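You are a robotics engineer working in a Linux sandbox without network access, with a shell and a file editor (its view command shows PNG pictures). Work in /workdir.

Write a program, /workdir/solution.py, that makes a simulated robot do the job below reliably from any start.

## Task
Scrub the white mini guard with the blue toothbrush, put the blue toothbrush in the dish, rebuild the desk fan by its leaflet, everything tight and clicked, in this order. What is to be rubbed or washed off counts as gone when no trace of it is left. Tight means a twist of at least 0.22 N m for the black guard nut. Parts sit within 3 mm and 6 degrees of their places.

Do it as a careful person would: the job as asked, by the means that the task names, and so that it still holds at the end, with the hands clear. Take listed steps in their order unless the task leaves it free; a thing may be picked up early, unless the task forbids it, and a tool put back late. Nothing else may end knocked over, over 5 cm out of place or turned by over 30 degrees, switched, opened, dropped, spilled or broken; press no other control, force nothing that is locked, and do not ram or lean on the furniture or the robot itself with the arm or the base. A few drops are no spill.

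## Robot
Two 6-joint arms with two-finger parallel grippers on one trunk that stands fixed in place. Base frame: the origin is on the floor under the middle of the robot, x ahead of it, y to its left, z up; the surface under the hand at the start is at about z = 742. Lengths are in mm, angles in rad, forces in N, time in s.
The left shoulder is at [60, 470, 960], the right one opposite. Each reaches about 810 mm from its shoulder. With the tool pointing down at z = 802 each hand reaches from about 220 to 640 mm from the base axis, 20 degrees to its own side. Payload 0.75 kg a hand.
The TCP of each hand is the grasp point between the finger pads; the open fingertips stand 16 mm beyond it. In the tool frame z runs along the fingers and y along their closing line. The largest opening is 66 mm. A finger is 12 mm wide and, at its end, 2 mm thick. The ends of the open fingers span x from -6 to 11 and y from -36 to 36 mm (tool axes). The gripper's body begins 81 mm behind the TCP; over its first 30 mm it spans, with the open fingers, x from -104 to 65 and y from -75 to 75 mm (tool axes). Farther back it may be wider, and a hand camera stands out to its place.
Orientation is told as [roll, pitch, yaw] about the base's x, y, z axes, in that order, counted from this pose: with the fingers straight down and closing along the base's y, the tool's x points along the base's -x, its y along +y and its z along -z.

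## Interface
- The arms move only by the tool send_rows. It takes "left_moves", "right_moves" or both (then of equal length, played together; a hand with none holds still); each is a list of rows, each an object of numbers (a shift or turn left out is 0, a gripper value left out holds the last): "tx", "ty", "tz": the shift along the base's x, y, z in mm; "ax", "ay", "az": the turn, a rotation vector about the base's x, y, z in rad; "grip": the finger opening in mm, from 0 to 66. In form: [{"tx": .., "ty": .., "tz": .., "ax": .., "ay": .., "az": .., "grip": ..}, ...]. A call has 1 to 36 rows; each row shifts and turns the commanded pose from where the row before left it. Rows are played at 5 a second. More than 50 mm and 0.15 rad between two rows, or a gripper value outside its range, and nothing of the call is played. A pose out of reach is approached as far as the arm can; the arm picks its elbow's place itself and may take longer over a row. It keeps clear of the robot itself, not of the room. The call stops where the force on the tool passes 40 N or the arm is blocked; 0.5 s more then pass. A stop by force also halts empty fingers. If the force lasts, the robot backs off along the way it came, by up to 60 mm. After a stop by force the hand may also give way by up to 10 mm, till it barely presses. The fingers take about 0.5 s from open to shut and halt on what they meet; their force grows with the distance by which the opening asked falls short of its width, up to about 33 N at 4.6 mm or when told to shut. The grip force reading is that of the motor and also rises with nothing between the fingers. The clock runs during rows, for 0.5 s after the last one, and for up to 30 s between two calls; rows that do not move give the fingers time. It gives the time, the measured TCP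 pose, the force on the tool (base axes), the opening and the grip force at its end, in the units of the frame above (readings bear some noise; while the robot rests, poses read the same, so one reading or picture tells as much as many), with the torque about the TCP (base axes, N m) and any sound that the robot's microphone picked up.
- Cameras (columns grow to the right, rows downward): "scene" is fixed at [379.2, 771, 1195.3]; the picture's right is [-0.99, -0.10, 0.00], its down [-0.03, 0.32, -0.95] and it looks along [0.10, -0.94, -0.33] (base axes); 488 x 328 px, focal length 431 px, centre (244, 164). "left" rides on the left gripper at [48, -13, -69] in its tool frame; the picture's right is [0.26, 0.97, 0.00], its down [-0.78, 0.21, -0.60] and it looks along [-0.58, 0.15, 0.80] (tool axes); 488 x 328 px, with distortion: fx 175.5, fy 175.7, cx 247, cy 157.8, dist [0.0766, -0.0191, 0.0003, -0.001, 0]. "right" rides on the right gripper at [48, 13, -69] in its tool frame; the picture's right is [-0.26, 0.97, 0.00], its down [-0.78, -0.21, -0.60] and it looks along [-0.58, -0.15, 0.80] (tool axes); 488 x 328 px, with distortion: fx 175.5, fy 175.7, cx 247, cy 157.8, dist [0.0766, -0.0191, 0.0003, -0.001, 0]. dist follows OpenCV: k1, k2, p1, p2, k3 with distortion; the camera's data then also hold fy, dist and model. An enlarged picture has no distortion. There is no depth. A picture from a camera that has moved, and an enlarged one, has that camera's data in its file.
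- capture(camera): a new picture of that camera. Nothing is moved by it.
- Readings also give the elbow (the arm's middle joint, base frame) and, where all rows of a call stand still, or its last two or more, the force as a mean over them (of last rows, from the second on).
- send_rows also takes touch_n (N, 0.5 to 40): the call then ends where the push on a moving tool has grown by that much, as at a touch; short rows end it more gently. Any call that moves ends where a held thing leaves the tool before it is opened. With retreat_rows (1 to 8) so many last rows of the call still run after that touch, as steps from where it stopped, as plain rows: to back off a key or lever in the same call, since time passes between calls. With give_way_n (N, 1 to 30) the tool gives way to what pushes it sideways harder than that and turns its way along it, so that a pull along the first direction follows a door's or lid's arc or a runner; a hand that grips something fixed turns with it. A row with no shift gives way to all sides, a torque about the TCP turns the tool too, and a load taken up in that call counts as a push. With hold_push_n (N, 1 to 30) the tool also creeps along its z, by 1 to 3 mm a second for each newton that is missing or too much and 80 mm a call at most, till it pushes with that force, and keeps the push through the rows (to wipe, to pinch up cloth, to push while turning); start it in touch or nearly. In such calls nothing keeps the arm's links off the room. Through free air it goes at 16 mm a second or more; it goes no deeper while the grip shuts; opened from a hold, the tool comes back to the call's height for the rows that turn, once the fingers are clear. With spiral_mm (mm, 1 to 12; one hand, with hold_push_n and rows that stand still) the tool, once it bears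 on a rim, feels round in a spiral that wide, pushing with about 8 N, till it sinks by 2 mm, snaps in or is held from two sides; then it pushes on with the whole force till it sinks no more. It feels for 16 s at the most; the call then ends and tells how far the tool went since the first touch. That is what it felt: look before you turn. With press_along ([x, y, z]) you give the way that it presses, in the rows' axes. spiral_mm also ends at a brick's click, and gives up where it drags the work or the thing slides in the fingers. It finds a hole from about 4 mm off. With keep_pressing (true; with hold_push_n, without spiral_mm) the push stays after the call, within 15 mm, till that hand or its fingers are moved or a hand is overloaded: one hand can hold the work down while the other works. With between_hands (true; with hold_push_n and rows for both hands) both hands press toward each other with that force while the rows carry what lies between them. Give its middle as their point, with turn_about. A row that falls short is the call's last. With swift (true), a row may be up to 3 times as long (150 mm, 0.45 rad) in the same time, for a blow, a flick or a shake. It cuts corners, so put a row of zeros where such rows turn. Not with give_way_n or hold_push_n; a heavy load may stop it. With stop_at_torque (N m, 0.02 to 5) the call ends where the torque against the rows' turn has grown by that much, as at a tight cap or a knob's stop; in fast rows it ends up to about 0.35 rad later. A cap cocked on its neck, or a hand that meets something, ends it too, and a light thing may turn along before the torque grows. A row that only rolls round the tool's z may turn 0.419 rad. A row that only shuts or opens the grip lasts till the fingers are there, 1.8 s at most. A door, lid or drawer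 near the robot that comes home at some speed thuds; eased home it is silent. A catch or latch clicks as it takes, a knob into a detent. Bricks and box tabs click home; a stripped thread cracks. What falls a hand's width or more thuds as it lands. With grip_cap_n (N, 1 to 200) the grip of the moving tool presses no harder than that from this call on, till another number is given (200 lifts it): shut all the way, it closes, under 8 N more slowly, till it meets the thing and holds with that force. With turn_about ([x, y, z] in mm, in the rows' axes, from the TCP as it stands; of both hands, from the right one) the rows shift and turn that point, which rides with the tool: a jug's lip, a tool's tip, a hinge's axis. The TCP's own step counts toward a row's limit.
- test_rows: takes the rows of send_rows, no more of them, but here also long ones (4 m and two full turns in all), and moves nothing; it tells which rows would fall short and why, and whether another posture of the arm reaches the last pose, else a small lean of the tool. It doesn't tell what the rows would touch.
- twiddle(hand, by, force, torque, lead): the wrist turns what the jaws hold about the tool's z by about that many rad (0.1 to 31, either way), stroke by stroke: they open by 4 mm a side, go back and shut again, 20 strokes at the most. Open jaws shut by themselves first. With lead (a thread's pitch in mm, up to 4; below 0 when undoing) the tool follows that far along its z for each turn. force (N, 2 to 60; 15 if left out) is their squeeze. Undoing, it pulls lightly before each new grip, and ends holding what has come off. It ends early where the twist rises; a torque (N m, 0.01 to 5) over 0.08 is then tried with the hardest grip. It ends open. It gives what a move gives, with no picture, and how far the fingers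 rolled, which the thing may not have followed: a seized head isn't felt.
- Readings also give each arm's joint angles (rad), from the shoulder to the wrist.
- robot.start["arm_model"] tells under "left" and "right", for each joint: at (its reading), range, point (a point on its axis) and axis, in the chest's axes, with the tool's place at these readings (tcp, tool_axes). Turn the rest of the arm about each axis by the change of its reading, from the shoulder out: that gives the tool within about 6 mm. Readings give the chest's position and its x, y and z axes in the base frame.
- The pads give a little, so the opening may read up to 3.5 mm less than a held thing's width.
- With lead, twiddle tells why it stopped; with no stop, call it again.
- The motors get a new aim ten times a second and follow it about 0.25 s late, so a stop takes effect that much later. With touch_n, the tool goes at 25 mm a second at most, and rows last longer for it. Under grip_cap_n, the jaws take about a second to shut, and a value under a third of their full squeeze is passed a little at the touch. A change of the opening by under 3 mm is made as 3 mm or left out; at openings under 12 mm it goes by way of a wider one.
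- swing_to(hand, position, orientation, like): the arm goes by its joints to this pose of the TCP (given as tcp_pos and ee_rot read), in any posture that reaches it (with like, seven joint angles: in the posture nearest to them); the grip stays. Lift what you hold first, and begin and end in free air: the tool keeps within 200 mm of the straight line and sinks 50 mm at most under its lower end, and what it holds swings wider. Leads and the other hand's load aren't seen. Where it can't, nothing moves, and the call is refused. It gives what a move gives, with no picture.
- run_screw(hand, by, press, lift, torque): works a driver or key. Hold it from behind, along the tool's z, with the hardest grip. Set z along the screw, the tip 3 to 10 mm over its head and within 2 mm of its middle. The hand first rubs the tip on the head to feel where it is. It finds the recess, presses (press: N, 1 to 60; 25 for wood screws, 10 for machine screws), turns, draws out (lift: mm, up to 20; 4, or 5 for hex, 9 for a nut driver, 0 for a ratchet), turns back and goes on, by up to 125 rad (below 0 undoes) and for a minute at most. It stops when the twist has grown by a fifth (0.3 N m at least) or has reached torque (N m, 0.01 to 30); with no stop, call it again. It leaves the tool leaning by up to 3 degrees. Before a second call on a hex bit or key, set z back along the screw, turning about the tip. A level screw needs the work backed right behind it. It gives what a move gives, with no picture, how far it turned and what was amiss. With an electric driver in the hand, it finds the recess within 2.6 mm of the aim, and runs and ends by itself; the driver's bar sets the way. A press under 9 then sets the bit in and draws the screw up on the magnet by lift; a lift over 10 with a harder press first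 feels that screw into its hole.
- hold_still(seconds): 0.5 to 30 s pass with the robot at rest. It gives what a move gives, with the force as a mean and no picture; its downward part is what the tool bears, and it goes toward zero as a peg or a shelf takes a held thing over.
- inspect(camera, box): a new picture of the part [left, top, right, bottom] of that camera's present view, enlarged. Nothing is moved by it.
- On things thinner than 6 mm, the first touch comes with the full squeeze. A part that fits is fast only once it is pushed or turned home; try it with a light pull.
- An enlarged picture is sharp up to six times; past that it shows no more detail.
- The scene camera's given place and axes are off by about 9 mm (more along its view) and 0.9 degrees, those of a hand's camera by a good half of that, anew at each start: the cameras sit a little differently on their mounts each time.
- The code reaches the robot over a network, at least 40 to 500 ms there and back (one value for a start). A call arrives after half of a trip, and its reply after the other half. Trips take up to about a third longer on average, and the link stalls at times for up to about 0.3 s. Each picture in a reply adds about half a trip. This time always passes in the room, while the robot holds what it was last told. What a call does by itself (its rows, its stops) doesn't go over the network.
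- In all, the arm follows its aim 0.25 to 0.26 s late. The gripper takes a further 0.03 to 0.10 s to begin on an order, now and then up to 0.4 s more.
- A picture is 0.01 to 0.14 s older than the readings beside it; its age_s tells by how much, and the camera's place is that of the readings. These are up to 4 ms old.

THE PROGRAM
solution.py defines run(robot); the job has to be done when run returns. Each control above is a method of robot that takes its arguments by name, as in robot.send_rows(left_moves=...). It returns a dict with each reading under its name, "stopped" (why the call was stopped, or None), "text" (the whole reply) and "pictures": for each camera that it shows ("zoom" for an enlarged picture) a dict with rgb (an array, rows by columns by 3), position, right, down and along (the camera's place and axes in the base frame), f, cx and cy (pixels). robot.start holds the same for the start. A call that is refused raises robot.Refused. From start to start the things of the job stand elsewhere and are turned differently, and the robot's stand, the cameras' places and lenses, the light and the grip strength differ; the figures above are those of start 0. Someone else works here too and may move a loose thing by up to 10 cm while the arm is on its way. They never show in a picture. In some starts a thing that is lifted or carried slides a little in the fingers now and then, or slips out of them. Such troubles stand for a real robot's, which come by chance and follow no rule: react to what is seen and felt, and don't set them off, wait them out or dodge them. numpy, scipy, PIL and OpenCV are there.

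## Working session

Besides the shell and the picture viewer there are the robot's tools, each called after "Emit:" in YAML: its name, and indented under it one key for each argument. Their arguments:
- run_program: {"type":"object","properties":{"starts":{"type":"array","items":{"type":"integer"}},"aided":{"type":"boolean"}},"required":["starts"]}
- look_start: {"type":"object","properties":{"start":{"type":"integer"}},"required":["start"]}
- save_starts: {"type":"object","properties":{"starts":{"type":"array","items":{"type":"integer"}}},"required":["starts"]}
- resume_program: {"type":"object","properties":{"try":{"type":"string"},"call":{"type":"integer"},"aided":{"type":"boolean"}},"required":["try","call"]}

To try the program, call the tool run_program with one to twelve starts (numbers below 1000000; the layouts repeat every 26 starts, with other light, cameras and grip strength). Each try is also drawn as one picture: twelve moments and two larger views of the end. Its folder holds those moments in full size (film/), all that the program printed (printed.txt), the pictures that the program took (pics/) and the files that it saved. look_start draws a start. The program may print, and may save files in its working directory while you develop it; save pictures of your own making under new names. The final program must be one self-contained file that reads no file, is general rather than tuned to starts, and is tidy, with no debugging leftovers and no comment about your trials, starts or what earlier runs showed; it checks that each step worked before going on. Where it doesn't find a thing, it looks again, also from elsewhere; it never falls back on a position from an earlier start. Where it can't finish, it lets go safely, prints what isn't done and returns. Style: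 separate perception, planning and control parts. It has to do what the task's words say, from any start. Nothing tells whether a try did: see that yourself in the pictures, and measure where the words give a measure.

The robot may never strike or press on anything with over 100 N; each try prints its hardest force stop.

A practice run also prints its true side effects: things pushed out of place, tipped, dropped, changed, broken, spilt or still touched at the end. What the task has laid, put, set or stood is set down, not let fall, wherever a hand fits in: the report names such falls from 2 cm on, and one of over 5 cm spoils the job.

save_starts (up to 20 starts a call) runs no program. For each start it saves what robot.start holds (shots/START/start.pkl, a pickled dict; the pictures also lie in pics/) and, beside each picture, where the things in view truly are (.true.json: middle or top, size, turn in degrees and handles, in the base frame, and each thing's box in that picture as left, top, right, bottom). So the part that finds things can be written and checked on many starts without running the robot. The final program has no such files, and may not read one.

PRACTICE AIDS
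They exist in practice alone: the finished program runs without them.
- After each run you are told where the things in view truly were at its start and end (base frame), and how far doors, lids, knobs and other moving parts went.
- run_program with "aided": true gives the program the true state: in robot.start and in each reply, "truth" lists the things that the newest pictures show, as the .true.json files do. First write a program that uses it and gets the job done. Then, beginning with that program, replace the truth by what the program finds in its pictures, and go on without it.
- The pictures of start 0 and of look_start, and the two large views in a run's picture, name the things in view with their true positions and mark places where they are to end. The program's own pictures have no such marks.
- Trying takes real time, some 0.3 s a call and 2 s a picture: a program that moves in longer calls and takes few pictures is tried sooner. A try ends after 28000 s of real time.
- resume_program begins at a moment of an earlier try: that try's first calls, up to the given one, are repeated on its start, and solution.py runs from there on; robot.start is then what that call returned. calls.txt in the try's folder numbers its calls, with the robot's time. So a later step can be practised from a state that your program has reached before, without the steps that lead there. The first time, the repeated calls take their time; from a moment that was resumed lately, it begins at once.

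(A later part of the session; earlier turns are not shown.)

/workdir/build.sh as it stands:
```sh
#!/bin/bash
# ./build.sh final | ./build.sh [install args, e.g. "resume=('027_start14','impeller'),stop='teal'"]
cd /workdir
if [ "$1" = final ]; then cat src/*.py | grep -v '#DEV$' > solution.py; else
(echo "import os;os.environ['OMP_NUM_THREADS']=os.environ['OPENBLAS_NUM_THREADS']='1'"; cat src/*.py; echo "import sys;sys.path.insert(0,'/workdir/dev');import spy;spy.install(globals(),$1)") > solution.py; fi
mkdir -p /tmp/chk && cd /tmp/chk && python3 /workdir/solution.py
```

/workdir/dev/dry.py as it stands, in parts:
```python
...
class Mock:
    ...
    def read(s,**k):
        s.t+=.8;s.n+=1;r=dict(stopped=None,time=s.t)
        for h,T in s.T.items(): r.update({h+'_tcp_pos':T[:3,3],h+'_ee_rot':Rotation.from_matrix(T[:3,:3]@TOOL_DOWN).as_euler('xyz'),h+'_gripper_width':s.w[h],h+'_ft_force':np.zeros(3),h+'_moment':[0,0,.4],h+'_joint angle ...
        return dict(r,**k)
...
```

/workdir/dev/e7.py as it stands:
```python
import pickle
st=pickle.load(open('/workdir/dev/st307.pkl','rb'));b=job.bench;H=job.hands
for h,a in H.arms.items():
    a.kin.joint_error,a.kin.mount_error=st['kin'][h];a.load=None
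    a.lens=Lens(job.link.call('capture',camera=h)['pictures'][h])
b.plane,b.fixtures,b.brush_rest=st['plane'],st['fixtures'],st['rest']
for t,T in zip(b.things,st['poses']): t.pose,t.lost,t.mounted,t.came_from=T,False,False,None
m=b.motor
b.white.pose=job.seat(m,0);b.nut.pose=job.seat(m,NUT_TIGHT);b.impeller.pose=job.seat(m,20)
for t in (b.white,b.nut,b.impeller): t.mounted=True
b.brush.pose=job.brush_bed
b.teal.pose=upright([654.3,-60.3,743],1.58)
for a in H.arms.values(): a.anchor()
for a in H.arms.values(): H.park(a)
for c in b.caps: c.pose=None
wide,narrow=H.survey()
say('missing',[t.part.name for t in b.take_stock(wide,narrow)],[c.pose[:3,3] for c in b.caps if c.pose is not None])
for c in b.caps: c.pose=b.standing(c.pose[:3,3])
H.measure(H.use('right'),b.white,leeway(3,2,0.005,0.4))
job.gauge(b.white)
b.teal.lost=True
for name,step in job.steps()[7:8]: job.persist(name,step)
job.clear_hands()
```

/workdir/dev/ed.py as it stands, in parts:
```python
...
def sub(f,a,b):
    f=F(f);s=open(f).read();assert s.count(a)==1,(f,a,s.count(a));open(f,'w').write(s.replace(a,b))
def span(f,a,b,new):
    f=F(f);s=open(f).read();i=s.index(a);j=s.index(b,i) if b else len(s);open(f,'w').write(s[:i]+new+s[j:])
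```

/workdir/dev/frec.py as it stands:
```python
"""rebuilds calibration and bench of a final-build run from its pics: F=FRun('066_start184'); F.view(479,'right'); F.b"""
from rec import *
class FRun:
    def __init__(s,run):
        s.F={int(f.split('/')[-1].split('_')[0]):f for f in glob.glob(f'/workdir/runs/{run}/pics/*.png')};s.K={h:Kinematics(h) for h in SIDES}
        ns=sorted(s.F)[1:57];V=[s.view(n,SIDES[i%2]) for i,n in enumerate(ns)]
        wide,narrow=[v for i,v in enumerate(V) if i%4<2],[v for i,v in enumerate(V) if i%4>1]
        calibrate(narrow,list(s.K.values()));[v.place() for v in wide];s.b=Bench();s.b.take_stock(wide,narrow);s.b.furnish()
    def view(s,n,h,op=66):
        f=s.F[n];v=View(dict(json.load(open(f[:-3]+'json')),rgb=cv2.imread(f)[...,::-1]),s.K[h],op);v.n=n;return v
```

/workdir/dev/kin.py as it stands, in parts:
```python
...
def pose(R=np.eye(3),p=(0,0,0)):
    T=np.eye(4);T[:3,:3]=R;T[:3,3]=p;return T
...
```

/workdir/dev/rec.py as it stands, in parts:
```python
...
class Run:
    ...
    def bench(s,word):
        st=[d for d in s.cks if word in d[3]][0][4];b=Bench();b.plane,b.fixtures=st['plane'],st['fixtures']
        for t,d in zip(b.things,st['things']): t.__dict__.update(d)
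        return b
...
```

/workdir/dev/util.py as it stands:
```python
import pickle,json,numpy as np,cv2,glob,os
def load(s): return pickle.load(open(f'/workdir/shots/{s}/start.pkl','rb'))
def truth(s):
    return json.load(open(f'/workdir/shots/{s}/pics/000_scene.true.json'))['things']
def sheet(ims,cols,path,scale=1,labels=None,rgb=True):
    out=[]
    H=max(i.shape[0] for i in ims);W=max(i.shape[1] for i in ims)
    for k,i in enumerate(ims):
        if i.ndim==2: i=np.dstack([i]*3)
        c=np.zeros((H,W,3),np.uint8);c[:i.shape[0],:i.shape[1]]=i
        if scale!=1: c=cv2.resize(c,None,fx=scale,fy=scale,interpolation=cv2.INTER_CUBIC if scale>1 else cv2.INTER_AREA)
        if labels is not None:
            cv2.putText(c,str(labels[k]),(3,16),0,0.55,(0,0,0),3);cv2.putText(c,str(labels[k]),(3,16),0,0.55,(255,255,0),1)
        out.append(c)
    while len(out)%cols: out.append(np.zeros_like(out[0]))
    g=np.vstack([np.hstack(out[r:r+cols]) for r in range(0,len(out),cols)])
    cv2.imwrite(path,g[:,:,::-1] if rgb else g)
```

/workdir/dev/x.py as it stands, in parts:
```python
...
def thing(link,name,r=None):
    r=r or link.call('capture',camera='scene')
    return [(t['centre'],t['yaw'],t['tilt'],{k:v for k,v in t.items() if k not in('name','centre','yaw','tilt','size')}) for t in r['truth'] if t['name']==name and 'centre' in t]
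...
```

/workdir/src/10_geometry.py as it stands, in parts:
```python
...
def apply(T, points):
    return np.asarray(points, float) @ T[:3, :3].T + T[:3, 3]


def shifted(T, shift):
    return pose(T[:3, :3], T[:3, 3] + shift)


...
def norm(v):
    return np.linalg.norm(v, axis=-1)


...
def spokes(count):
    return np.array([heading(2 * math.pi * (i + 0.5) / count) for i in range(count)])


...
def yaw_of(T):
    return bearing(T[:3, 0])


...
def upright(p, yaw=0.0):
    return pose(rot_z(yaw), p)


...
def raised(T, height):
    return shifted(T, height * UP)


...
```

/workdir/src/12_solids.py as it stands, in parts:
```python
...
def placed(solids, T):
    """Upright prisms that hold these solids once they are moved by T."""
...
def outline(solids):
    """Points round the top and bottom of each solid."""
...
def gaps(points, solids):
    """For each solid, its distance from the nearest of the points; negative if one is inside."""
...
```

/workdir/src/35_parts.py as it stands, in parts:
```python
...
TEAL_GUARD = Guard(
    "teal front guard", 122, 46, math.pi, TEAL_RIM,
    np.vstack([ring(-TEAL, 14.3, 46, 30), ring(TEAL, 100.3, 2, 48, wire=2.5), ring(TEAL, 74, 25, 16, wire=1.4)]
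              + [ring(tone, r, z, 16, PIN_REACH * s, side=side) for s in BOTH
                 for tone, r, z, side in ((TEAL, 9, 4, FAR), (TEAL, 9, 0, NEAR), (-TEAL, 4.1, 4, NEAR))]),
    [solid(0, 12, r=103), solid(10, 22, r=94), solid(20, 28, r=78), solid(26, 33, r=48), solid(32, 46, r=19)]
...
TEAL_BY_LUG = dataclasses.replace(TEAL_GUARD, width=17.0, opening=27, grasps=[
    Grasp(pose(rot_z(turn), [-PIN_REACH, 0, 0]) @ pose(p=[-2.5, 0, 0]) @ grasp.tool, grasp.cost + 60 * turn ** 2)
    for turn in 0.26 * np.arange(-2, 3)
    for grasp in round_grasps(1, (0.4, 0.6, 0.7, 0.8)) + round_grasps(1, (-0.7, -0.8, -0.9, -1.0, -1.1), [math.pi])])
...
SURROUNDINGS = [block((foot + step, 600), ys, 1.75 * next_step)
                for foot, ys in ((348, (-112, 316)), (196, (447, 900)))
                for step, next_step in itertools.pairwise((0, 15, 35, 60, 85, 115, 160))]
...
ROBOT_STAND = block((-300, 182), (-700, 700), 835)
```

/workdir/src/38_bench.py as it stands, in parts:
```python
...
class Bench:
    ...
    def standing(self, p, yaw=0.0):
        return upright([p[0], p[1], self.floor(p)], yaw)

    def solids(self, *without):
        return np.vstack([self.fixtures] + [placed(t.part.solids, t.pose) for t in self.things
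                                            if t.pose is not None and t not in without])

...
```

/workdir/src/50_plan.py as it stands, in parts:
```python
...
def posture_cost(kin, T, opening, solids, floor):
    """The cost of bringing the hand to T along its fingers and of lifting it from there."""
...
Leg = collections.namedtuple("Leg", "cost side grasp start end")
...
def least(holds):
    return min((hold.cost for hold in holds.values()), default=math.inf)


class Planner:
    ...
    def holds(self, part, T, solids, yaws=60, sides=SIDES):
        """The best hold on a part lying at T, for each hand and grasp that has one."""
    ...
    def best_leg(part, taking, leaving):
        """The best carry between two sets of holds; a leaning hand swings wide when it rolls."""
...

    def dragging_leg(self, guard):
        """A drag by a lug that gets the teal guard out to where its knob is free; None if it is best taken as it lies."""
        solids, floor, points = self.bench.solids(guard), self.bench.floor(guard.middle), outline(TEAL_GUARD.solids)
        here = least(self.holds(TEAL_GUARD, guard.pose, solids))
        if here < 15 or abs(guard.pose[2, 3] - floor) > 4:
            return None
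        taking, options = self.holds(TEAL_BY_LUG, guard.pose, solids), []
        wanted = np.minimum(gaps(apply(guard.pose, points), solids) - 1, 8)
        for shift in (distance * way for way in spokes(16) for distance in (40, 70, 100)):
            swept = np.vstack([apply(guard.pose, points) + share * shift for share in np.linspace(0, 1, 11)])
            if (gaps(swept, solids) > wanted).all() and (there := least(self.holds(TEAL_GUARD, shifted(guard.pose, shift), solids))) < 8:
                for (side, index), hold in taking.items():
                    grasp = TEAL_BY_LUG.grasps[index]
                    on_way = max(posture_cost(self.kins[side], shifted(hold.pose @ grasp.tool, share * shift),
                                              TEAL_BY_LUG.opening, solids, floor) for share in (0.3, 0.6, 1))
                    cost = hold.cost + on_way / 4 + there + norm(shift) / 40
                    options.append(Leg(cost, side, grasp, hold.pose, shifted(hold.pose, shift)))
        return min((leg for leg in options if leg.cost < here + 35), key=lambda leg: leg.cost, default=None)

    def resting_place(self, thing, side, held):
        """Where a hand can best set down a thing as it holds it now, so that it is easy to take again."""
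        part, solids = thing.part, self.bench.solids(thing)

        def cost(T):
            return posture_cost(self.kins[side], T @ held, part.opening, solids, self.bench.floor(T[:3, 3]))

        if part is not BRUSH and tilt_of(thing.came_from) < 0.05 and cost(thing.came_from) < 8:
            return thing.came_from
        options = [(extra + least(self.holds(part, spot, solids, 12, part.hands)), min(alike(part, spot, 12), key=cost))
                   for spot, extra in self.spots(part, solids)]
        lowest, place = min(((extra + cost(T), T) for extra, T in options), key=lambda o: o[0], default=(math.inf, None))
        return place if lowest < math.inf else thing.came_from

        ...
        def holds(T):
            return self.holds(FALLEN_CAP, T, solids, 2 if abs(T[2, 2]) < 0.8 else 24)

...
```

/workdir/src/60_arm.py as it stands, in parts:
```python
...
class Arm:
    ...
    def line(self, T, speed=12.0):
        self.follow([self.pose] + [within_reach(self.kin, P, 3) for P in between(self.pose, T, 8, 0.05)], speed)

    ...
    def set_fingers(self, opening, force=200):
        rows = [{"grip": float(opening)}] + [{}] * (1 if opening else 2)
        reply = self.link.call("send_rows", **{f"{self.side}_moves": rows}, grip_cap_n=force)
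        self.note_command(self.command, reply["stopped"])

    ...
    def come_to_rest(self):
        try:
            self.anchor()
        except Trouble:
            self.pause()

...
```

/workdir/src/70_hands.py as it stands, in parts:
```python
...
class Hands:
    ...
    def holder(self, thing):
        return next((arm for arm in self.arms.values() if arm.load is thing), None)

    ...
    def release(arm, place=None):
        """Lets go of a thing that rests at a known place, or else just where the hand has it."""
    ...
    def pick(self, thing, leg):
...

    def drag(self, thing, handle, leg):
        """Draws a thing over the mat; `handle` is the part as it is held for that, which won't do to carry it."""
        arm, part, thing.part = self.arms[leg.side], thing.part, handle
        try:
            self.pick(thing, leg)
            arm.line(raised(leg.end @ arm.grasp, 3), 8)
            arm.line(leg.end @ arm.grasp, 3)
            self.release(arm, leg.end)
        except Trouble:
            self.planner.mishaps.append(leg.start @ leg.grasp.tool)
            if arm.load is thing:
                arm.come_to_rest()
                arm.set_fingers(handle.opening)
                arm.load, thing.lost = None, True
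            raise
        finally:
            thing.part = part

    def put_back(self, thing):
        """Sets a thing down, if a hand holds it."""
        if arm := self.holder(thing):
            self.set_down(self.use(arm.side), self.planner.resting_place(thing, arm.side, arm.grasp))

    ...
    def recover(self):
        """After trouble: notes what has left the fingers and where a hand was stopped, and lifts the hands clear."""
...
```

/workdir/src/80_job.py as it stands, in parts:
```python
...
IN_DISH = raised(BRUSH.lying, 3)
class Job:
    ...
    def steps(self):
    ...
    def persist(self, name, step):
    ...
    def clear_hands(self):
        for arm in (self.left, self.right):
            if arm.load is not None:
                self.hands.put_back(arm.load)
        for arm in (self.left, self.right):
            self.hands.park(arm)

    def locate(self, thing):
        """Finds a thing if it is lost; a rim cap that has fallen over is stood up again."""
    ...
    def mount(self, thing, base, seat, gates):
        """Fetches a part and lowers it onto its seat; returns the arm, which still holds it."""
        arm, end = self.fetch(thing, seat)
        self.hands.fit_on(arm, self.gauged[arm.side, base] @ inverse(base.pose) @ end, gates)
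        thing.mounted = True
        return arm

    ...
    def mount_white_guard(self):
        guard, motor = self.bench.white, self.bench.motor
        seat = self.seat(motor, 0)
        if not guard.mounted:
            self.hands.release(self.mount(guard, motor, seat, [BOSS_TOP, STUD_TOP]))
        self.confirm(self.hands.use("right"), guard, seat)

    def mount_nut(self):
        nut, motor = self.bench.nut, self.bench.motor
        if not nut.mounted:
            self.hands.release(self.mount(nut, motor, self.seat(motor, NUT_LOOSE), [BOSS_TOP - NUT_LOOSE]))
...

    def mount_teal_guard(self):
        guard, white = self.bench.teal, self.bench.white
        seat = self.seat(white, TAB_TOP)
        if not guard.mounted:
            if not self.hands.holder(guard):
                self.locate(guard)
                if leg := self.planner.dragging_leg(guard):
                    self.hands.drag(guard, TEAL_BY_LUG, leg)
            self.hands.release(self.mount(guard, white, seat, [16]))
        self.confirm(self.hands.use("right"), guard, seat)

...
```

Emit:
resume_program:
  try: "084_start307"
  call: 741

```text
start 307: the program ran to its end; ended at 1360 s after 108 calls; force stops 0; side effects: none; picture: runs/085_start307/film.png
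truly, at the start (base frame, mm): blue toothbrush middle [470.0, -199.0, 759.0], turned -171.0 degrees; white mini guard middle [410.0, 177.0, 769.0], turned -81.0 degrees; dish top [325.0, -121.0, 746.0], turned -90.0 degrees; teal front guard middle [675.0, -111.0, 765.0], turned -180.0 degrees; black guard nut middle [605.0, 262.0, 749.0], turned 88.0 degrees; yellow impeller middle [667.0, 122.0, 762.0], turned 108.0 degrees; orange rim cap middle [680.0, 313.0, 750.0], turned 97.0 degrees; orange rim cap middle [538.0, -61.0, 750.0], turned -43.0 degrees; dish middle [325.0, -121.0, 748.0], turned -90.0 degrees; brush rest middle [441.0, -204.0, 752.0], turned -81.0 degrees; yellow shaft cap middle [368.0, 351.0, 753.0], turned 90.0 degrees; brass thumb nut middle [315.0, 350.0, 749.0], turned 90.0 degrees; white thermal fuse middle [368.0, 406.0, 754.0], turned -90.0 degrees; brass thumb nut middle [315.0, 402.0, 749.0], turned 90.0 degrees; front motor shield middle [450.0, 381.0, 756.0], turned -90.0 degrees; rotor middle [565.0, 371.0, 820.0], turned 90.0 degrees
truly, at the end (base frame, mm): blue toothbrush middle [327.0, -118.0, 752.0], turned 89.0 degrees; white mini guard middle [445.0, -96.0, 864.0], turned -89.0 degrees; dish top [325.0, -121.0, 746.0], turned -90.0 degrees; teal front guard middle [653.0, -64.0, 765.0], turned 180.0 degrees; black guard nut middle [445.0, -96.0, 846.0], turned -46.0 degrees; yellow impeller middle [449.0, -93.0, 877.0], turned 78.0 degrees; orange rim cap middle [680.0, 313.0, 750.0], turned 97.0 degrees; orange rim cap middle [551.0, 26.0, 750.0], turned -44.0 degrees; brass thumb nut middle [315.0, 402.0, 749.0], turned 90.0 degrees; white thermal fuse middle [368.0, 406.0, 754.0], turned -90.0 degrees; brass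 thumb nut middle [315.0, 350.0, 749.0], turned 90.0 degrees; yellow shaft cap middle [368.0, 351.0, 753.0], turned 90.0 degrees; brown plug middle [475.0, -479.0, 770.0], turned 90.0 degrees; front motor shield middle [450.0, 381.0, 756.0], turned -90.0 degrees; brown plug middle [511.0, -479.0, 770.0], turned 90.0 degrees; brown lead middle [493.0, -386.0, 751.0]
```

```bash
cd /workdir; cut -c1-220 runs/085_start307/trace.txt | head -80
```

```text
731 0 cal 0.00 [  0.   -0.4   0.4 -24.2  10.  -65.9  -1.3  -3.2   5.3] [ 15.3   3.9  -3.3 -24.9 -20.   11.3  -2.1  -2.6   4.9]
815 1311   fit orange best_match 0.94/0.4 at [679.4 317.6 744.4] d -3.1 0.1 2.0 /1 -1 -0
815 1311   fit orange best_match 0.94/0.4 at [679.4 317.6 744.4] d -3.1 0.1 2.0 /1 -1 -0
815 1311   fit orange best_match 0.65/0.4 at [552.4  29.5 744.4] d -2.6 2.0 2.0 /-0 -0 0
815 1311 missing [] [array([679.4, 317.6, 744.4]), array([552.4,  29.5, 744.4])]
821 1323   fit white measure 0.63/0.9 at [446.6 -94.4 838.4] d 0.1 -1.0 1.9 /5 0 21
829 1338   fit white measure 0.64/0.8 at [446.4 -92.7 837.8] d -0.2 1.7 -0.6 /-3 -2 -3
837 1353   fit white measure 0.62/0.9 at [446.4 -94.4 838.4] d -0.0 -1.7 0.6 /3 2 4
```

```bash
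cd /workdir; sed -i 's/job.steps()\[7:8\]/job.steps()[:1]/' dev/e7.py; ./build.sh "resume=('082_start1035','teal'),exp='e7.py'"
```

```text
(no output)
```

Emit:
resume_program:
  try: "084_start307"
  call: 741

```text
start 307: the program ran to its end; ended at 1524 s after 193 calls; force stops 0; side effects: none; picture: runs/086_start307/film.png
truly, at the start (base frame, mm): blue toothbrush middle [470.0, -199.0, 759.0], turned -171.0 degrees; white mini guard middle [410.0, 177.0, 769.0], turned -81.0 degrees; dish top [325.0, -121.0, 746.0], turned -90.0 degrees; teal front guard middle [675.0, -111.0, 765.0], turned -180.0 degrees; black guard nut middle [605.0, 262.0, 749.0], turned 88.0 degrees; yellow impeller middle [667.0, 122.0, 762.0], turned 108.0 degrees; orange rim cap middle [680.0, 313.0, 750.0], turned 97.0 degrees; orange rim cap middle [538.0, -61.0, 750.0], turned -43.0 degrees; dish middle [325.0, -121.0, 748.0], turned -90.0 degrees; brush rest middle [441.0, -204.0, 752.0], turned -81.0 degrees; yellow shaft cap middle [368.0, 351.0, 753.0], turned 90.0 degrees; brass thumb nut middle [315.0, 350.0, 749.0], turned 90.0 degrees; white thermal fuse middle [368.0, 406.0, 754.0], turned -90.0 degrees; brass thumb nut middle [315.0, 402.0, 749.0], turned 90.0 degrees; front motor shield middle [450.0, 381.0, 756.0], turned -90.0 degrees; rotor middle [565.0, 371.0, 820.0], turned 90.0 degrees
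truly, at the end (base frame, mm): blue toothbrush middle [327.0, -118.0, 752.0], turned 89.0 degrees; white mini guard middle [445.0, -96.0, 864.0], turned -89.0 degrees; dish top [325.0, -121.0, 746.0], turned -90.0 degrees; teal front guard middle [444.0, -96.0, 898.0], turned 92.0 degrees; black guard nut middle [445.0, -96.0, 846.0], turned -46.0 degrees; yellow impeller middle [449.0, -93.0, 877.0], turned 78.0 degrees; orange rim cap middle [680.0, 313.0, 750.0], turned 97.0 degrees; orange rim cap middle [551.0, 26.0, 750.0], turned -44.0 degrees; brass thumb nut middle [315.0, 454.0, 749.0], turned 90.0 degrees; brass thumb nut middle [315.0, 402.0, 749.0], turned 90.0 degrees; black capacitor middle [377.0, 468.0, 757.0], turned -90.0 degrees; white thermal fuse middle [368.0, 406.0, 754.0], turned -90.0 degrees; brass thumb nut middle [315.0, 506.0, 749.0], turned 90.0 degrees; brass thumb nut middle [315.0, 350.0, 749.0], turned 90.0 degrees; yellow shaft cap middle [368.0, 351.0, 753.0], turned 90.0 degrees; brown plug middle [475.0, -479.0, 770.0], turned 90.0 degrees
```

```bash
cd /workdir; cut -c1-220 runs/086_start307/trace.txt | tail -n +9
```

```text
837 1354 ===== mount the teal guard cpu 11
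837 1354 search
865 1413    examined teal front guard 0.85 [654.4 -60.5 743.3] yaw -1.57 roll 0.00 tilt 0.00
865 1413 pick teal front guard right cost 13 lean 0.60 [654.4 -60.5 743.3] -> [662.2 -99.8 743.3]
869 1420   fit teal pick 0.83/0.6 at [654.1 -60.4 743.6] d -0.3 0.1 0.2 /-2 1 -2
872 1424   fit teal take 0.72/0.8 at [654.4 -60.  743.6] d 0.3 0.4 0.0 /0 0 -5
877 1429   settle 4 -0.8 0.2 -0.3 /-2 4 1
878 1430   took 16.6
881 1434   relax release [ 659.4 -217.   763.8] [0.3, 0.6, 0.1] 0.06
884 1438 pick teal front guard right cost 10 lean 0.90 [662.2 -99.8 743.3] -> [446.6 -94.5 876.3]
891 1464   fit teal pick 0.92/0.8 at [656.  -98.9 742.9] d -6.2 0.9 -0.5 /-1 0 51
894 1467   fit teal take 0.88/0.9 at [656.1 -98.6 742.8] d 0.1 0.2 -0.1 /-1 0 -2
897 1471   settle 2 -0.1 -0.3 -0.3 /-3 9 -4
898 1472   took 36.5
899 1473 fit_on
906 1494   held teal 0.88 at [446.4 -93.4 901.9] d 0.4 -0.5 -3.1 /-16 -20 -19
910 1498   settle 3 -0.4 -0.3 -0.3 /5 2 1
912 1501   descend True -0.9 0.2 0.6 /7 3 3 [-0.6, 0.5, 1.5]
913 1501   held teal 0.82 at [445.7 -94.1 876.3] d 0.2 -0.1 -0.5 /3 1 -3
913 1501   relax release [436.  -89.4 926.5] [-0.6, 0.5, 1.5] -0.15
922 1517   fit teal measure 0.83/0.8 at [445.5 -94.6 876.6] d -0.3 -0.5 0.3 /-9 2 6
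```

View /workdir/runs/086_start307/film.png

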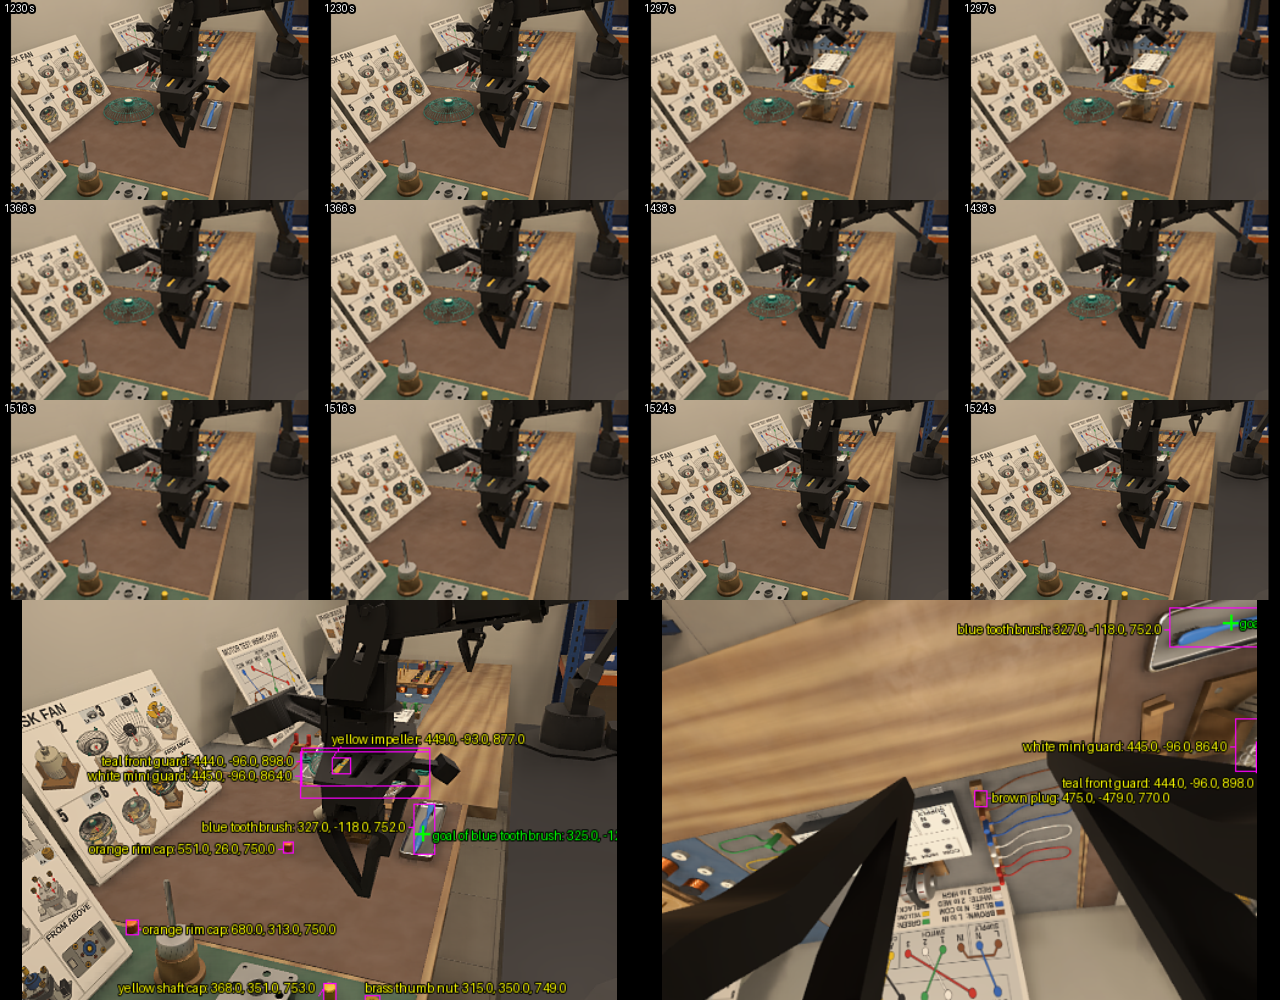

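```bash
cd /workdir; cd dev; cat an107.py; cat sm.py; cat ed.py; time python3 an107.py "[(445,-96),(495,-196)]"
```

```text
"""dragging_leg over the places round the teal guard's usual one"""
from frec import *
import time
K,b=pickle.load(open('/tmp/f307.pkl','rb'));P=Planner(b,K);b.teal.part=TEAL_GUARD
for mx,my in eval(sys.argv[1]):
    m=np.array([mx,my,742.]);b.motor.pose=upright(m,yaw_of(b.motor.pose))
    b.fixtures=np.vstack([ROBOT_STAND,placed(SURROUNDINGS,upright(m))])
    b.white.pose=upright(m+[0,0,96],0.02);b.impeller.pose=upright(m+[0,0,116]);b.nut.pose=upright(m+[0,0,98]);b.dish.pose=upright(m+[-120,-25,0],1.57);b.brush.pose=b.dish.pose@IN_DISH
    b.caps[0].pose=b.standing(m+[0,300,0]);b.caps[1].pose=b.standing(m+[100,300,0]);S=b.solids(b.teal)
    print('motor',mx,my,' columns dy',[0,30,50,70,90]);t0=0
    for dx in range(0,-81,-20):
        s=''
        for dy in (0,30,50,70,90):
            if math.hypot(dx,dy)>100: s+='                        .';continue
            b.teal.pose=T=b.standing(m+[230+dx,-15+dy,0],1.57);k=least(P.holds(TEAL_GUARD,T,S));t=time.time();l=P.dragging_leg(b.teal);t0=max(t0,time.time()-t)
            s+='   %3.0f:                 -'%k if not l else '   %3.0f: %s%3.0f %4.0f %4.0f %.1f'%(k,l.side[0],l.cost,*(l.end-l.start)[:2,3],math.acos(-l.grasp.tool[2,2]))
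        print('%4d'%dx,s,flush=True)
    print('max time %.1f'%t0)
"""summary of runs: steps, troubles, stops"""
import sys,glob,re
for f in sorted(glob.glob(f'/workdir/runs/{sys.argv[1]}*/trace.txt')):
    L=open(f).read().split('\n');print('#',f.split('/')[-2],'L%d'%(int(f.split('start')[1].split('/')[0])%26),'rubs',sum('   rub' in l for l in L),'holds',sum('turn_in_place' in l for l in L),'steps',*[l.split()[0] for l in L if '=====' in l])
    for i,l in enumerate(L):
        if 'CRASH' in l: print('\n'.join(L[i:])[-700:])
        elif '!!' in l or '**' in l and 'None snap' not in l and 'torque grew' not in l:
            l=re.sub(r'Trying to (\w+)[^:]*:',r'\1:',l).replace('; the commanded pose is now the measured one','').replace('send_rows ','').replace('stopped in ','').replace(' (the readings are from after the stop)','').replace(' the ',' ').replace(' None','')
            print('  ',l[:110])
import glob
def F(k): return glob.glob(f'/workdir/src/{k}*.py')[0] if str(k).isdigit() else '/workdir/'+k
def sub(f,a,b):
    f=F(f);s=open(f).read();assert s.count(a)==1,(f,a,s.count(a));open(f,'w').write(s.replace(a,b))
def span(f,a,b,new):
    f=F(f);s=open(f).read();i=s.index(a);j=s.index(b,i) if b else len(s);open(f,'w').write(s[:i]+new+s[j:])
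motor 445 -96  columns dy [0, 30, 50, 70, 90]
   0      3:                 -    16: r 42  -22  -33 0.6    15:                 -    36: r 49  -14  -69 0.7   inf: r 56  -20  -98 0.8
 -20      2:                 -    24: r 40    8  -39 0.7    22: r 41    8  -39 0.6    40: r 42   14  -69 0.6   inf: r 45   20  -98 0.7
 -40      2:                 -    10:                 -    24: r 35   20  -98 0.6    36: r 41   -8   39 0.7    68: r 44   -8   39 0.7
 -60     18: r 29   33  -22 0.4    26:                 -    72: r 37   56  -83 0.4    56: r 37   39  -58 0.6                        .
 -80      3:                 -    28:                 -    58:                 -                        .                        .
max time 0.8
motor 495 -196  columns dy [0, 30, 50, 70, 90]
   0      3:                 -    29:                 -    15:                 -    35:                 -   inf:                 -
 -20      3:                 -    23: r 53    8  -39 0.8    35:                 -    40:                 -    42:                 -
 -40     19: r 40   -8  -39 0.4    26: r 42   14  -69 0.6    23: r 42   14  -69 0.6    35:                 -    67:                 -
 -60     20: r 41   33  -22 0.6    26:                 -    55:                 -    57: r 49   39  -58 0.7                        .
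 -80     30:                 -    70:                 -    79:                 -                        .                        .
max time 0.7
real	0m22.868s
user	0m15.833s
sys	0m6.602s
```

```bash
cd /workdir/dev; cat > an108.py <<'E'
"""why no drag"""
from frec import *
K,b=pickle.load(open('/tmp/f307.pkl','rb'));P=Planner(b,K);b.teal.part=TEAL_GUARD
for mx,my,cells in eval(sys.argv[1]):
    m=np.array([mx,my,742.]);b.motor.pose=upright(m,yaw_of(b.motor.pose))
    b.fixtures=np.vstack([ROBOT_STAND,placed(SURROUNDINGS,upright(m))])
    b.white.pose=upright(m+[0,0,96],0.02);b.impeller.pose=upright(m+[0,0,116]);b.nut.pose=upright(m+[0,0,98]);b.dish.pose=upright(m+[-120,-25,0],1.57);b.brush.pose=b.dish.pose@IN_DISH
    b.caps[0].pose=b.standing(m+[0,300,0]);b.caps[1].pose=b.standing(m+[100,300,0]);S=b.solids(b.teal)
    for dx,dy in cells:
        b.teal.pose=T=b.standing(m+[230+dx,-15+dy,0],1.57);k=least(P.holds(TEAL_GUARD,T,S));taking=P.holds(TEAL_BY_LUG,T,S);pts=outline(TEAL_GUARD.solids)
        g0=gaps(apply(T,pts),S);wanted=np.minimum(g0-1,8);ok=[];good=[]
        for shift in (d*w for w in spokes(16) for d in (40,70,100)):
            swept=np.vstack([apply(T,pts)+s*shift for s in np.linspace(0,1,11)])
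            if (gaps(swept,S)>wanted).all():
                ok.append(shift);th=least(P.holds(TEAL_GUARD,shifted(T,shift),S))
                if th<8: good.append((shift[:2].round(),round(th)))
        print(mx,my,dx,dy,'here %.0f lug %.0f'%(k,least(taking)),'g0 %.1f'%g0.min(),'free',len(ok),'good',len(good),good[:3])
E
python3 an108.py "[(445,-96,[(0,50),(-60,30),(-80,30),(-80,50)]),(495,-196,[(0,30),(0,70),(0,90),(-20,50),(-20,70),(-20,90),(-40,70),(-40,90),(-60,30),(-60,50),(-80,0),(-80,30),(-80,50)])]"; cat ../src/12_solids.py; grep -n "SURROUNDINGS =" -A12 ../src/35_parts.py;  grep -n "^MOTOR = " -A14 ../src/35_parts.py
```

```text
445 -96 0 50 here 15 lug 35 g0 15.5 free 11 good 7 [(array([-20.,  98.]), 4), (array([-39.,  58.]), 6), (array([-56.,  83.]), 2)]
445 -96 -60 30 here 26 lug 22 g0 -4.6 free 2 good 0 []
445 -96 -80 30 here 28 lug 20 g0 -7.4 free 0 good 0 []
445 -96 -80 50 here 58 lug 20 g0 -3.3 free 0 good 0 []
495 -196 0 30 here 29 lug inf g0 15.5 free 9 good 3 [(array([-22., -33.]), 2), (array([ -8., -39.]), 3), (array([-14., -69.]), 2)]
495 -196 0 70 here 35 lug inf g0 15.5 free 12 good 2 [(array([-14., -69.]), 5), (array([-20., -98.]), 2)]
495 -196 0 90 here inf lug inf g0 15.5 free 15 good 1 [(array([-20., -98.]), 2)]
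495 -196 -20 50 here 35 lug 40 g0 13.3 free 11 good 2 [(array([ 14., -69.]), 2), (array([ 20., -98.]), 2)]
495 -196 -20 70 here 40 lug 44 g0 21.1 free 14 good 1 [(array([ 20., -98.]), 2)]
495 -196 -20 90 here 42 lug 50 g0 29.5 free 15 good 1 [(array([ 20., -98.]), 2)]
495 -196 -40 70 here 35 lug 32 g0 1.9 free 15 good 0 []
495 -196 -40 90 here 67 lug 34 g0 13.5 free 17 good 0 []
495 -196 -60 30 here 26 lug 27 g0 -4.6 free 2 good 0 []
495 -196 -60 50 here 55 lug 27 g0 -6.7 free 9 good 1 [(array([ 56., -83.]), 2)]
495 -196 -80 0 here 30 lug 22 g0 -6.6 free 0 good 0 []
495 -196 -80 30 here 70 lug 22 g0 -7.4 free 0 good 0 []
495 -196 -80 50 here 79 lug 26 g0 -3.3 free 0 good 0 []
def solid(bottom, top, x=0.0, y=0.0, half=(0, 0), r=0.0, hole=-1e6):
    """An upright prism: a rectangle of these half sizes grown by r, hollow out to `hole`."""
    return [x, y, 0.0, *half, hole, r, bottom, top]


def block(xs, ys, top):
    return solid(-50, top, sum(xs) / 2, sum(ys) / 2, ((xs[1] - xs[0]) / 2, (ys[1] - ys[0]) / 2))


def placed(solids, T):
    """Upright prisms that hold these solids once they are moved by T."""
    out = np.array(solids, float)
    half_height, slant = (out[:, 8] - out[:, 7]) / 2, norm(T[2, :2])
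    middle = apply(T, np.column_stack([out[:, :2], out[:, 7] + half_height]))
    rise = abs(T[2, 2]) * half_height + out[:, 3:5] @ np.abs(T[2, :2]) + slant * out[:, 6]
    out[:, :2], out[:, 2], out[:, 7], out[:, 8] = middle[:, :2], yaw_of(T), middle[:, 2] - rise, middle[:, 2] + rise
    return out


def outline(solids):
    """Points round the top and bottom of each solid."""
    points = []
    for x, y, _, half_x, half_y, _, r, bottom, top in solids:
        out = spokes(4 * math.ceil(0.8 + r / 16))
        points += [np.sign(out) * [half_x, half_y, 0] + r * out + [x, y, z] for z in (bottom, top)]
    return np.vstack(points)


def gaps(points, solids):
    """For each solid, its distance from the nearest of the points; negative if one is inside."""
    x, y, yaw, half_x, half_y, hole, r, bottom, top = solids.T
    dx, dy, z = points[:, :1] - x, points[:, 1:2] - y, points[:, 2:]

    def corner(a, b):
        return np.where((a > 0) & (b > 0), np.sqrt(a * a + b * b), np.maximum(a, b))

    core = corner(np.abs(dx * np.cos(yaw) + dy * np.sin(yaw)) - half_x, np.abs(dy * np.cos(yaw) - dx * np.sin(yaw)) - half_y)
    return corner(np.maximum(core - r, hole - core), np.maximum(bottom - z, z - top)).min(0)


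243:SURROUNDINGS = [block((foot + step, 600), ys, 1.75 * next_step)
244-                for foot, ys in ((348, (-112, 316)), (196, (447, 900)))
245-                for step, next_step in itertools.pairwise((0, 15, 35, 60, 85, 115, 160))]
246-SURROUNDINGS += [block((-170, 55), (432, 900), 30), solid(0, 9, 120, 467, r=35), solid(0, 68, 120, 467, r=27),
247-                 solid(0, 150, 120, 467, r=12), block((-60, 600), (570, 900), 105),
248-                 block((-10, 600), (-900, -210), 10), block((-10, 600), (-900, -360), 80)]
249-ROBOT_STAND = block((-300, 182), (-700, 700), 835)
250-
251-
129:MOTOR = Part(
130-    "motor", 80, 144, 2 * math.pi,
131-    halo(LIGHT, 0.6, 95, 36, 48, 16) + stripe(LIGHT, 0.5, 38, (62, 70, 78), 3, 22),
132-    np.vstack([ring(LIGHT, 41.4, MOTOR_TOP, 60, side=FAR), ring(LIGHT, 41.4, MOTOR_TOP, 32, side=NEAR),
133-               rod(DARK, (0, 0, MOTOR_TOP + 21), (0, 0, MOTOR_TOP + 30), 3, 4)]
134-              + [rod(DARK, (27 * s, 0, MOTOR_TOP + 1), (27 * s, 0, MOTOR_TOP + 6), 2.5, 2) for s in BOTH]
135-              + [ring(LIGHT, 2.6, 11.5, 6, 46 * s, 46 * t) for s in BOTH for t in BOTH]),
136-    [solid(0, 12, half=(58, 58)), solid(0, 66, half=(22, 57)), solid(0, MOTOR_TOP, r=42),
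137-     solid(28, 56, 52, r=12.5), solid(20, 47, 70, r=12.5), solid(9, 37, 86, r=12.5),
138-     solid(90, 144, r=12), solid(90, 103, half=(27, 0), r=2.5)])
139-
140-WHITE_HUB = halo(LIGHT, 0.5, 3, 31, 44, 10) + halo(LIGHT, 0.4, 3, 19, 5, 6)
141-
142-WHITE_GUARD = Guard(
143-    "white mini guard", 122, 38, math.pi,
```

```bash
cd /workdir/dev; cat > /tmp/e.py <<'E'
from ed import *
span(50,"    def dragging_leg","    def resting_place",'''    def dragging_leg(self, guard):
        """A drag by a lug that gets the teal guard out to where its knob is free; None if it is best taken as it lies."""
        solids, floor, points = self.bench.solids(guard), self.bench.floor(guard.middle), apply(guard.pose, outline(TEAL_GUARD.solids))

        def knob_cost(shift):
            return least(self.holds(TEAL_GUARD, shifted(guard.pose, shift), solids))

        here = knob_cost(np.zeros(3))
        if here < 15 or abs(guard.pose[2, 3] - floor) > 4:
            return None
        taking, room, options = self.holds(TEAL_BY_LUG, guard.pose, solids), np.minimum(gaps(points, solids) - 4, 5), []
        for shift in (distance * way for way in spokes(16) for distance in (40, 70, 100)):
            swept = np.vstack([points + share * shift for share in np.linspace(0, 1, 11)])
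            if (gaps(swept, solids) > room).all() and (there := knob_cost(shift)) < min(here / 2, 14):
                for (side, index), hold in taking.items():
                    grasp = TEAL_BY_LUG.grasps[index]
                    on_way = max(posture_cost(self.kins[side], shifted(hold.pose @ grasp.tool, share * shift),
                                              TEAL_BY_LUG.opening, solids, floor) for share in (0.3, 0.6, 1))
                    cost = hold.cost + on_way / 4 + there + norm(shift) / 40
                    options.append(Leg(cost, side, grasp, hold.pose, shifted(hold.pose, shift)))
        return min((leg for leg in options if leg.cost < here + 35), key=lambda leg: leg.cost, default=None)

''')
span(70,"    def drag(","    def put_back",'''    def drag(self, thing, handle, leg):
        """Draws a thing over the mat, held as the part `handle`; it may swing on the way, so it has to be looked for afterward."""
        arm, part, thing.part = self.arms[leg.side], thing.part, handle
        try:
            self.pick(thing, leg)
            arm.line(raised(leg.end @ arm.grasp, 3), 8)
            arm.line(leg.end @ arm.grasp, 3)
            self.release(arm, leg.end)
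        except Trouble:
            self.planner.mishaps.append(leg.start @ leg.grasp.tool)
            if arm.load is thing:
                arm.come_to_rest()
                arm.set_fingers(handle.opening)
                arm.load = None
            raise
        finally:
            thing.part, thing.lost = part, True

''')
sub(80,'''        if not guard.mounted:
            if not self.hands.holder(guard):
                self.locate(guard)
                if leg := self.planner.dragging_leg(guard):
                    self.hands.drag(guard, TEAL_BY_LUG, leg)
            self.hands.release(self.mount(guard, white, seat, [16]))
''','''        if not guard.mounted:
            self.free_teal_guard()
            self.hands.release(self.mount(guard, white, seat, [16]))
''')
sub(80,'''    def mount_teal_guard(self):
''','''    def free_teal_guard(self):
        """Draws the teal guard out by a lug if it lies so close to the fan that no hand fits in at its knob."""
        guard = self.bench.teal
        if not self.hands.holder(guard):
            self.locate(guard)
            if leg := self.planner.dragging_leg(guard):
                self.hands.drag(guard, TEAL_BY_LUG, leg)

    def mount_teal_guard(self):
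''')
E
python3 - < /tmp/e.py; cat rec.py | head -20; cat S.py | head -5; python3 an107.py "[(445,-96),(495,-196),(445,-196),(495,-96)]"
```

```text
"""load a dev run: R=Run('027_start14'); R.views {n:View}; R.fits; R.rows; R.show(ns)"""
from S import *
from util import *
from logs import draw,top,side,ortho,groups,tri
import spy,sys
PARTS={p.name:p for p in list(globals().values()) if isinstance(p,Part)}
class Run:
    def __init__(s,run):
        s.D=D=spy.records(run);s.K=K={1:Kinematics('right'),-1:Kinematics('left')}
        for d in D:
            if d[0]=='cal':
                for g,a,b in d[1]: K[g].joint_error,K[g].mount_error=a,b
        s.raw={d[1]:d for d in D if d[0]=='view'};s.fits=[d for d in D if d[0]=='fit'];s.rows={d[1]:d for d in D if d[0]=='rows'};s.cks=[d for d in D if d[0]=='ck']
    def view(s,n):
        d=s.raw[n];v=View(dict(d[2],rgb=cv2.imdecode(d[2]['rgb'],1)),s.K[d[3]],d[4]);v.n=n;return v
    def views(s,a=0,b=1e9): return [s.view(n) for n in s.raw if a<=n<=b]
    def tool(s,n,h):
        r=s.rows[n][3];k=s.K[1 if h=='right' else -1]
        return k.forward(k.joints(pose(Rotation.from_euler('xyz',r[h+'_ee_rot']).as_matrix()@TOOL_DOWN,r[h+'_tcp_pos']))+k.joint_error)
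    def cmd(s,n,h):
import os
os.environ.setdefault('OMP_NUM_THREADS','1');os.environ.setdefault('OPENBLAS_NUM_THREADS','1')
import glob as _g
for _f in sorted(_g.glob('/workdir/src/*.py')): exec(compile(open(_f).read(),_f,'exec'),globals())
np.set_printoptions(precision=2,suppress=True,linewidth=200)
motor 445 -96  columns dy [0, 30, 50, 70, 90]
   0      3:                 -    16: r 42  -22  -33 0.6    15:                 -    36: r 49  -14  -69 0.7   inf: r 56  -20  -98 0.8
 -20      2:                 -    24: r 40    8  -39 0.7    22: r 41    8  -39 0.6    40: r 42   14  -69 0.6   inf: r 45   20  -98 0.7
 -40      2:                 -    10:                 -    24: r 35   20  -98 0.6    36: r 37   20  -98 0.6    68: r 44   -8   39 0.7
 -60     18: r 28   22  -33 0.4    26: r 29   14  -69 0.4    72: r 30   20  -98 0.4    56: r 37   39  -58 0.6                        .
 -80      3:                 -    28:                 -    58: r 32    8  -39 0.4                        .                        .
max time 0.8
motor 495 -196  columns dy [0, 30, 50, 70, 90]
   0      3:                 -    29:                 -    15:                 -    35:                 -   inf:                 -
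 -20      3:                 -    23: r 53    8  -39 0.8    35: r 61    8  -39 0.8    40:                 -    42:                 -
 -40     19: r 40   -8  -39 0.4    26: r 42   14  -69 0.6    23: r 42   14  -69 0.6    35: r 45   20  -98 0.6    67:                 -
 -60     20: r 36   22  -33 0.4    26: r 36   14  -69 0.4    55: r 38   20  -98 0.4    57: r 49   39  -58 0.7                        .
 -80     30:                 -    70:                 -    79:                 -                        .                        .
max time 0.7
motor 445 -196  columns dy [0, 30, 50, 70, 90]
   0      1:                 -     2:                 -     3:                 -     2:                 -     3:                 -
 -20      1:                 -     2:                 -     3:                 -     8:                 -     9:                 -
 -40      1:                 -     6:                 -    15: r 29    8  -39 0.4    20: r 30   20  -98 0.4    20: r 32   22  -33 0.4
 -60      2:                 -     3:                 -    20: r 27   14  -69 0.4    37: r 32   39  -58 0.4                        .
 -80      2:                 -    18:                 -    36: r 28    8  -39 0.4                        .                        .
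max time 1.1
motor 495 -96  columns dy [0, 30, 50, 70, 90]
   0    inf:                 -   inf:                 -   inf:                 -   inf:                 -   inf:                 -
 -20     45: r 69   -8  -39 0.8   inf:                 -   inf:                 -   inf:                 -   inf:                 -
 -40     51: r 44   -8  -39 0.6    67: r 49  -14  -69 0.7   inf: r 53   20  -98 0.8   inf: r 68   20  -98 0.8   inf:                 -
 -60     59: r 41   22  -33 0.6   136: r 42   14  -69 0.6    72: r 43   20  -98 0.6    75: r 85  -14   69 0.8                        .
 -80     33:                 -    91:                 -   inf:                 -                        .                        .
max time 0.5
```

```bash
cd /workdir; python3 - <<'E'
s=open('dev/e7.py').read()
s=s[:s.index("b.teal.lost=True")]+'''
P=job.planner;g=b.teal;g.lost=True
for i,(dx,dy) in enumerate(((-20,88),(-45,70),(-55,40),(-38,88))):
    try:
        job.locate(g);S_=b.solids(g)
        T=g.pose.copy();T[:2,3]=m.pose[:2,3]+[230+dx,-15+dy]
        leg=P.best_leg(TEAL_BY_LUG,P.holds(TEAL_BY_LUG,g.pose,S_),P.holds(TEAL_BY_LUG,T,S_))
        say('##### setup',i,leg.cost)
        if leg.cost<1e9: H.drag(g,TEAL_BY_LUG,leg._replace(end=shifted(leg.start,T[:3,3]-g.pose[:3,3])))
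        say('##### test',i)
        if i==3: break
        job.free_teal_guard();job.locate(g)
        say('##### knob cost',least(P.holds(TEAL_GUARD,g.pose,b.solids(g))))
    except Trouble as t:
        say('!!',t);H.recover()
job.persist(*job.steps()[0])
job.clear_hands()
'''
open('dev/e8.py','w').write(s)
E
./build.sh "resume=('082_start1035','teal'),exp='e8.py'"
```

```text
(no output)
```

Emit:
resume_program:
  try: "084_start307"
  call: 741

```text
start 307: the program ran to its end; ended at 2158 s after 532 calls; force stops 0; side effects: none; picture: runs/087_start307/film.png
truly, at the start (base frame, mm): blue toothbrush middle [470.0, -199.0, 759.0], turned -171.0 degrees; white mini guard middle [410.0, 177.0, 769.0], turned -81.0 degrees; dish top [325.0, -121.0, 746.0], turned -90.0 degrees; teal front guard middle [675.0, -111.0, 765.0], turned -180.0 degrees; black guard nut middle [605.0, 262.0, 749.0], turned 88.0 degrees; yellow impeller middle [667.0, 122.0, 762.0], turned 108.0 degrees; orange rim cap middle [680.0, 313.0, 750.0], turned 97.0 degrees; orange rim cap middle [538.0, -61.0, 750.0], turned -43.0 degrees; dish middle [325.0, -121.0, 748.0], turned -90.0 degrees; brush rest middle [441.0, -204.0, 752.0], turned -81.0 degrees; yellow shaft cap middle [368.0, 351.0, 753.0], turned 90.0 degrees; brass thumb nut middle [315.0, 350.0, 749.0], turned 90.0 degrees; white thermal fuse middle [368.0, 406.0, 754.0], turned -90.0 degrees; brass thumb nut middle [315.0, 402.0, 749.0], turned 90.0 degrees; front motor shield middle [450.0, 381.0, 756.0], turned -90.0 degrees; rotor middle [565.0, 371.0, 820.0], turned 90.0 degrees
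truly, at the end (base frame, mm): blue toothbrush middle [327.0, -118.0, 752.0], turned 89.0 degrees; white mini guard middle [445.0, -96.0, 864.0], turned -89.0 degrees; dish top [325.0, -121.0, 746.0], turned -90.0 degrees; teal front guard middle [445.0, -96.0, 898.0], turned -89.0 degrees; black guard nut middle [445.0, -96.0, 846.0], turned -46.0 degrees; yellow impeller middle [449.0, -93.0, 877.0], turned 78.0 degrees; orange rim cap middle [680.0, 313.0, 750.0], turned 97.0 degrees; orange rim cap middle [523.0, 55.0, 750.0], turned -17.0 degrees; brass thumb nut middle [315.0, 454.0, 749.0], turned 90.0 degrees; brass thumb nut middle [315.0, 402.0, 749.0], turned 90.0 degrees; black capacitor middle [377.0, 468.0, 757.0], turned -90.0 degrees; brass thumb nut middle [315.0, 506.0, 749.0], turned 90.0 degrees; white thermal fuse middle [368.0, 406.0, 754.0], turned -90.0 degrees; brass thumb nut middle [315.0, 350.0, 749.0], turned 90.0 degrees; yellow shaft cap middle [368.0, 351.0, 753.0], turned 90.0 degrees; brown plug middle [475.0, -479.0, 770.0], turned 90.0 degrees
```

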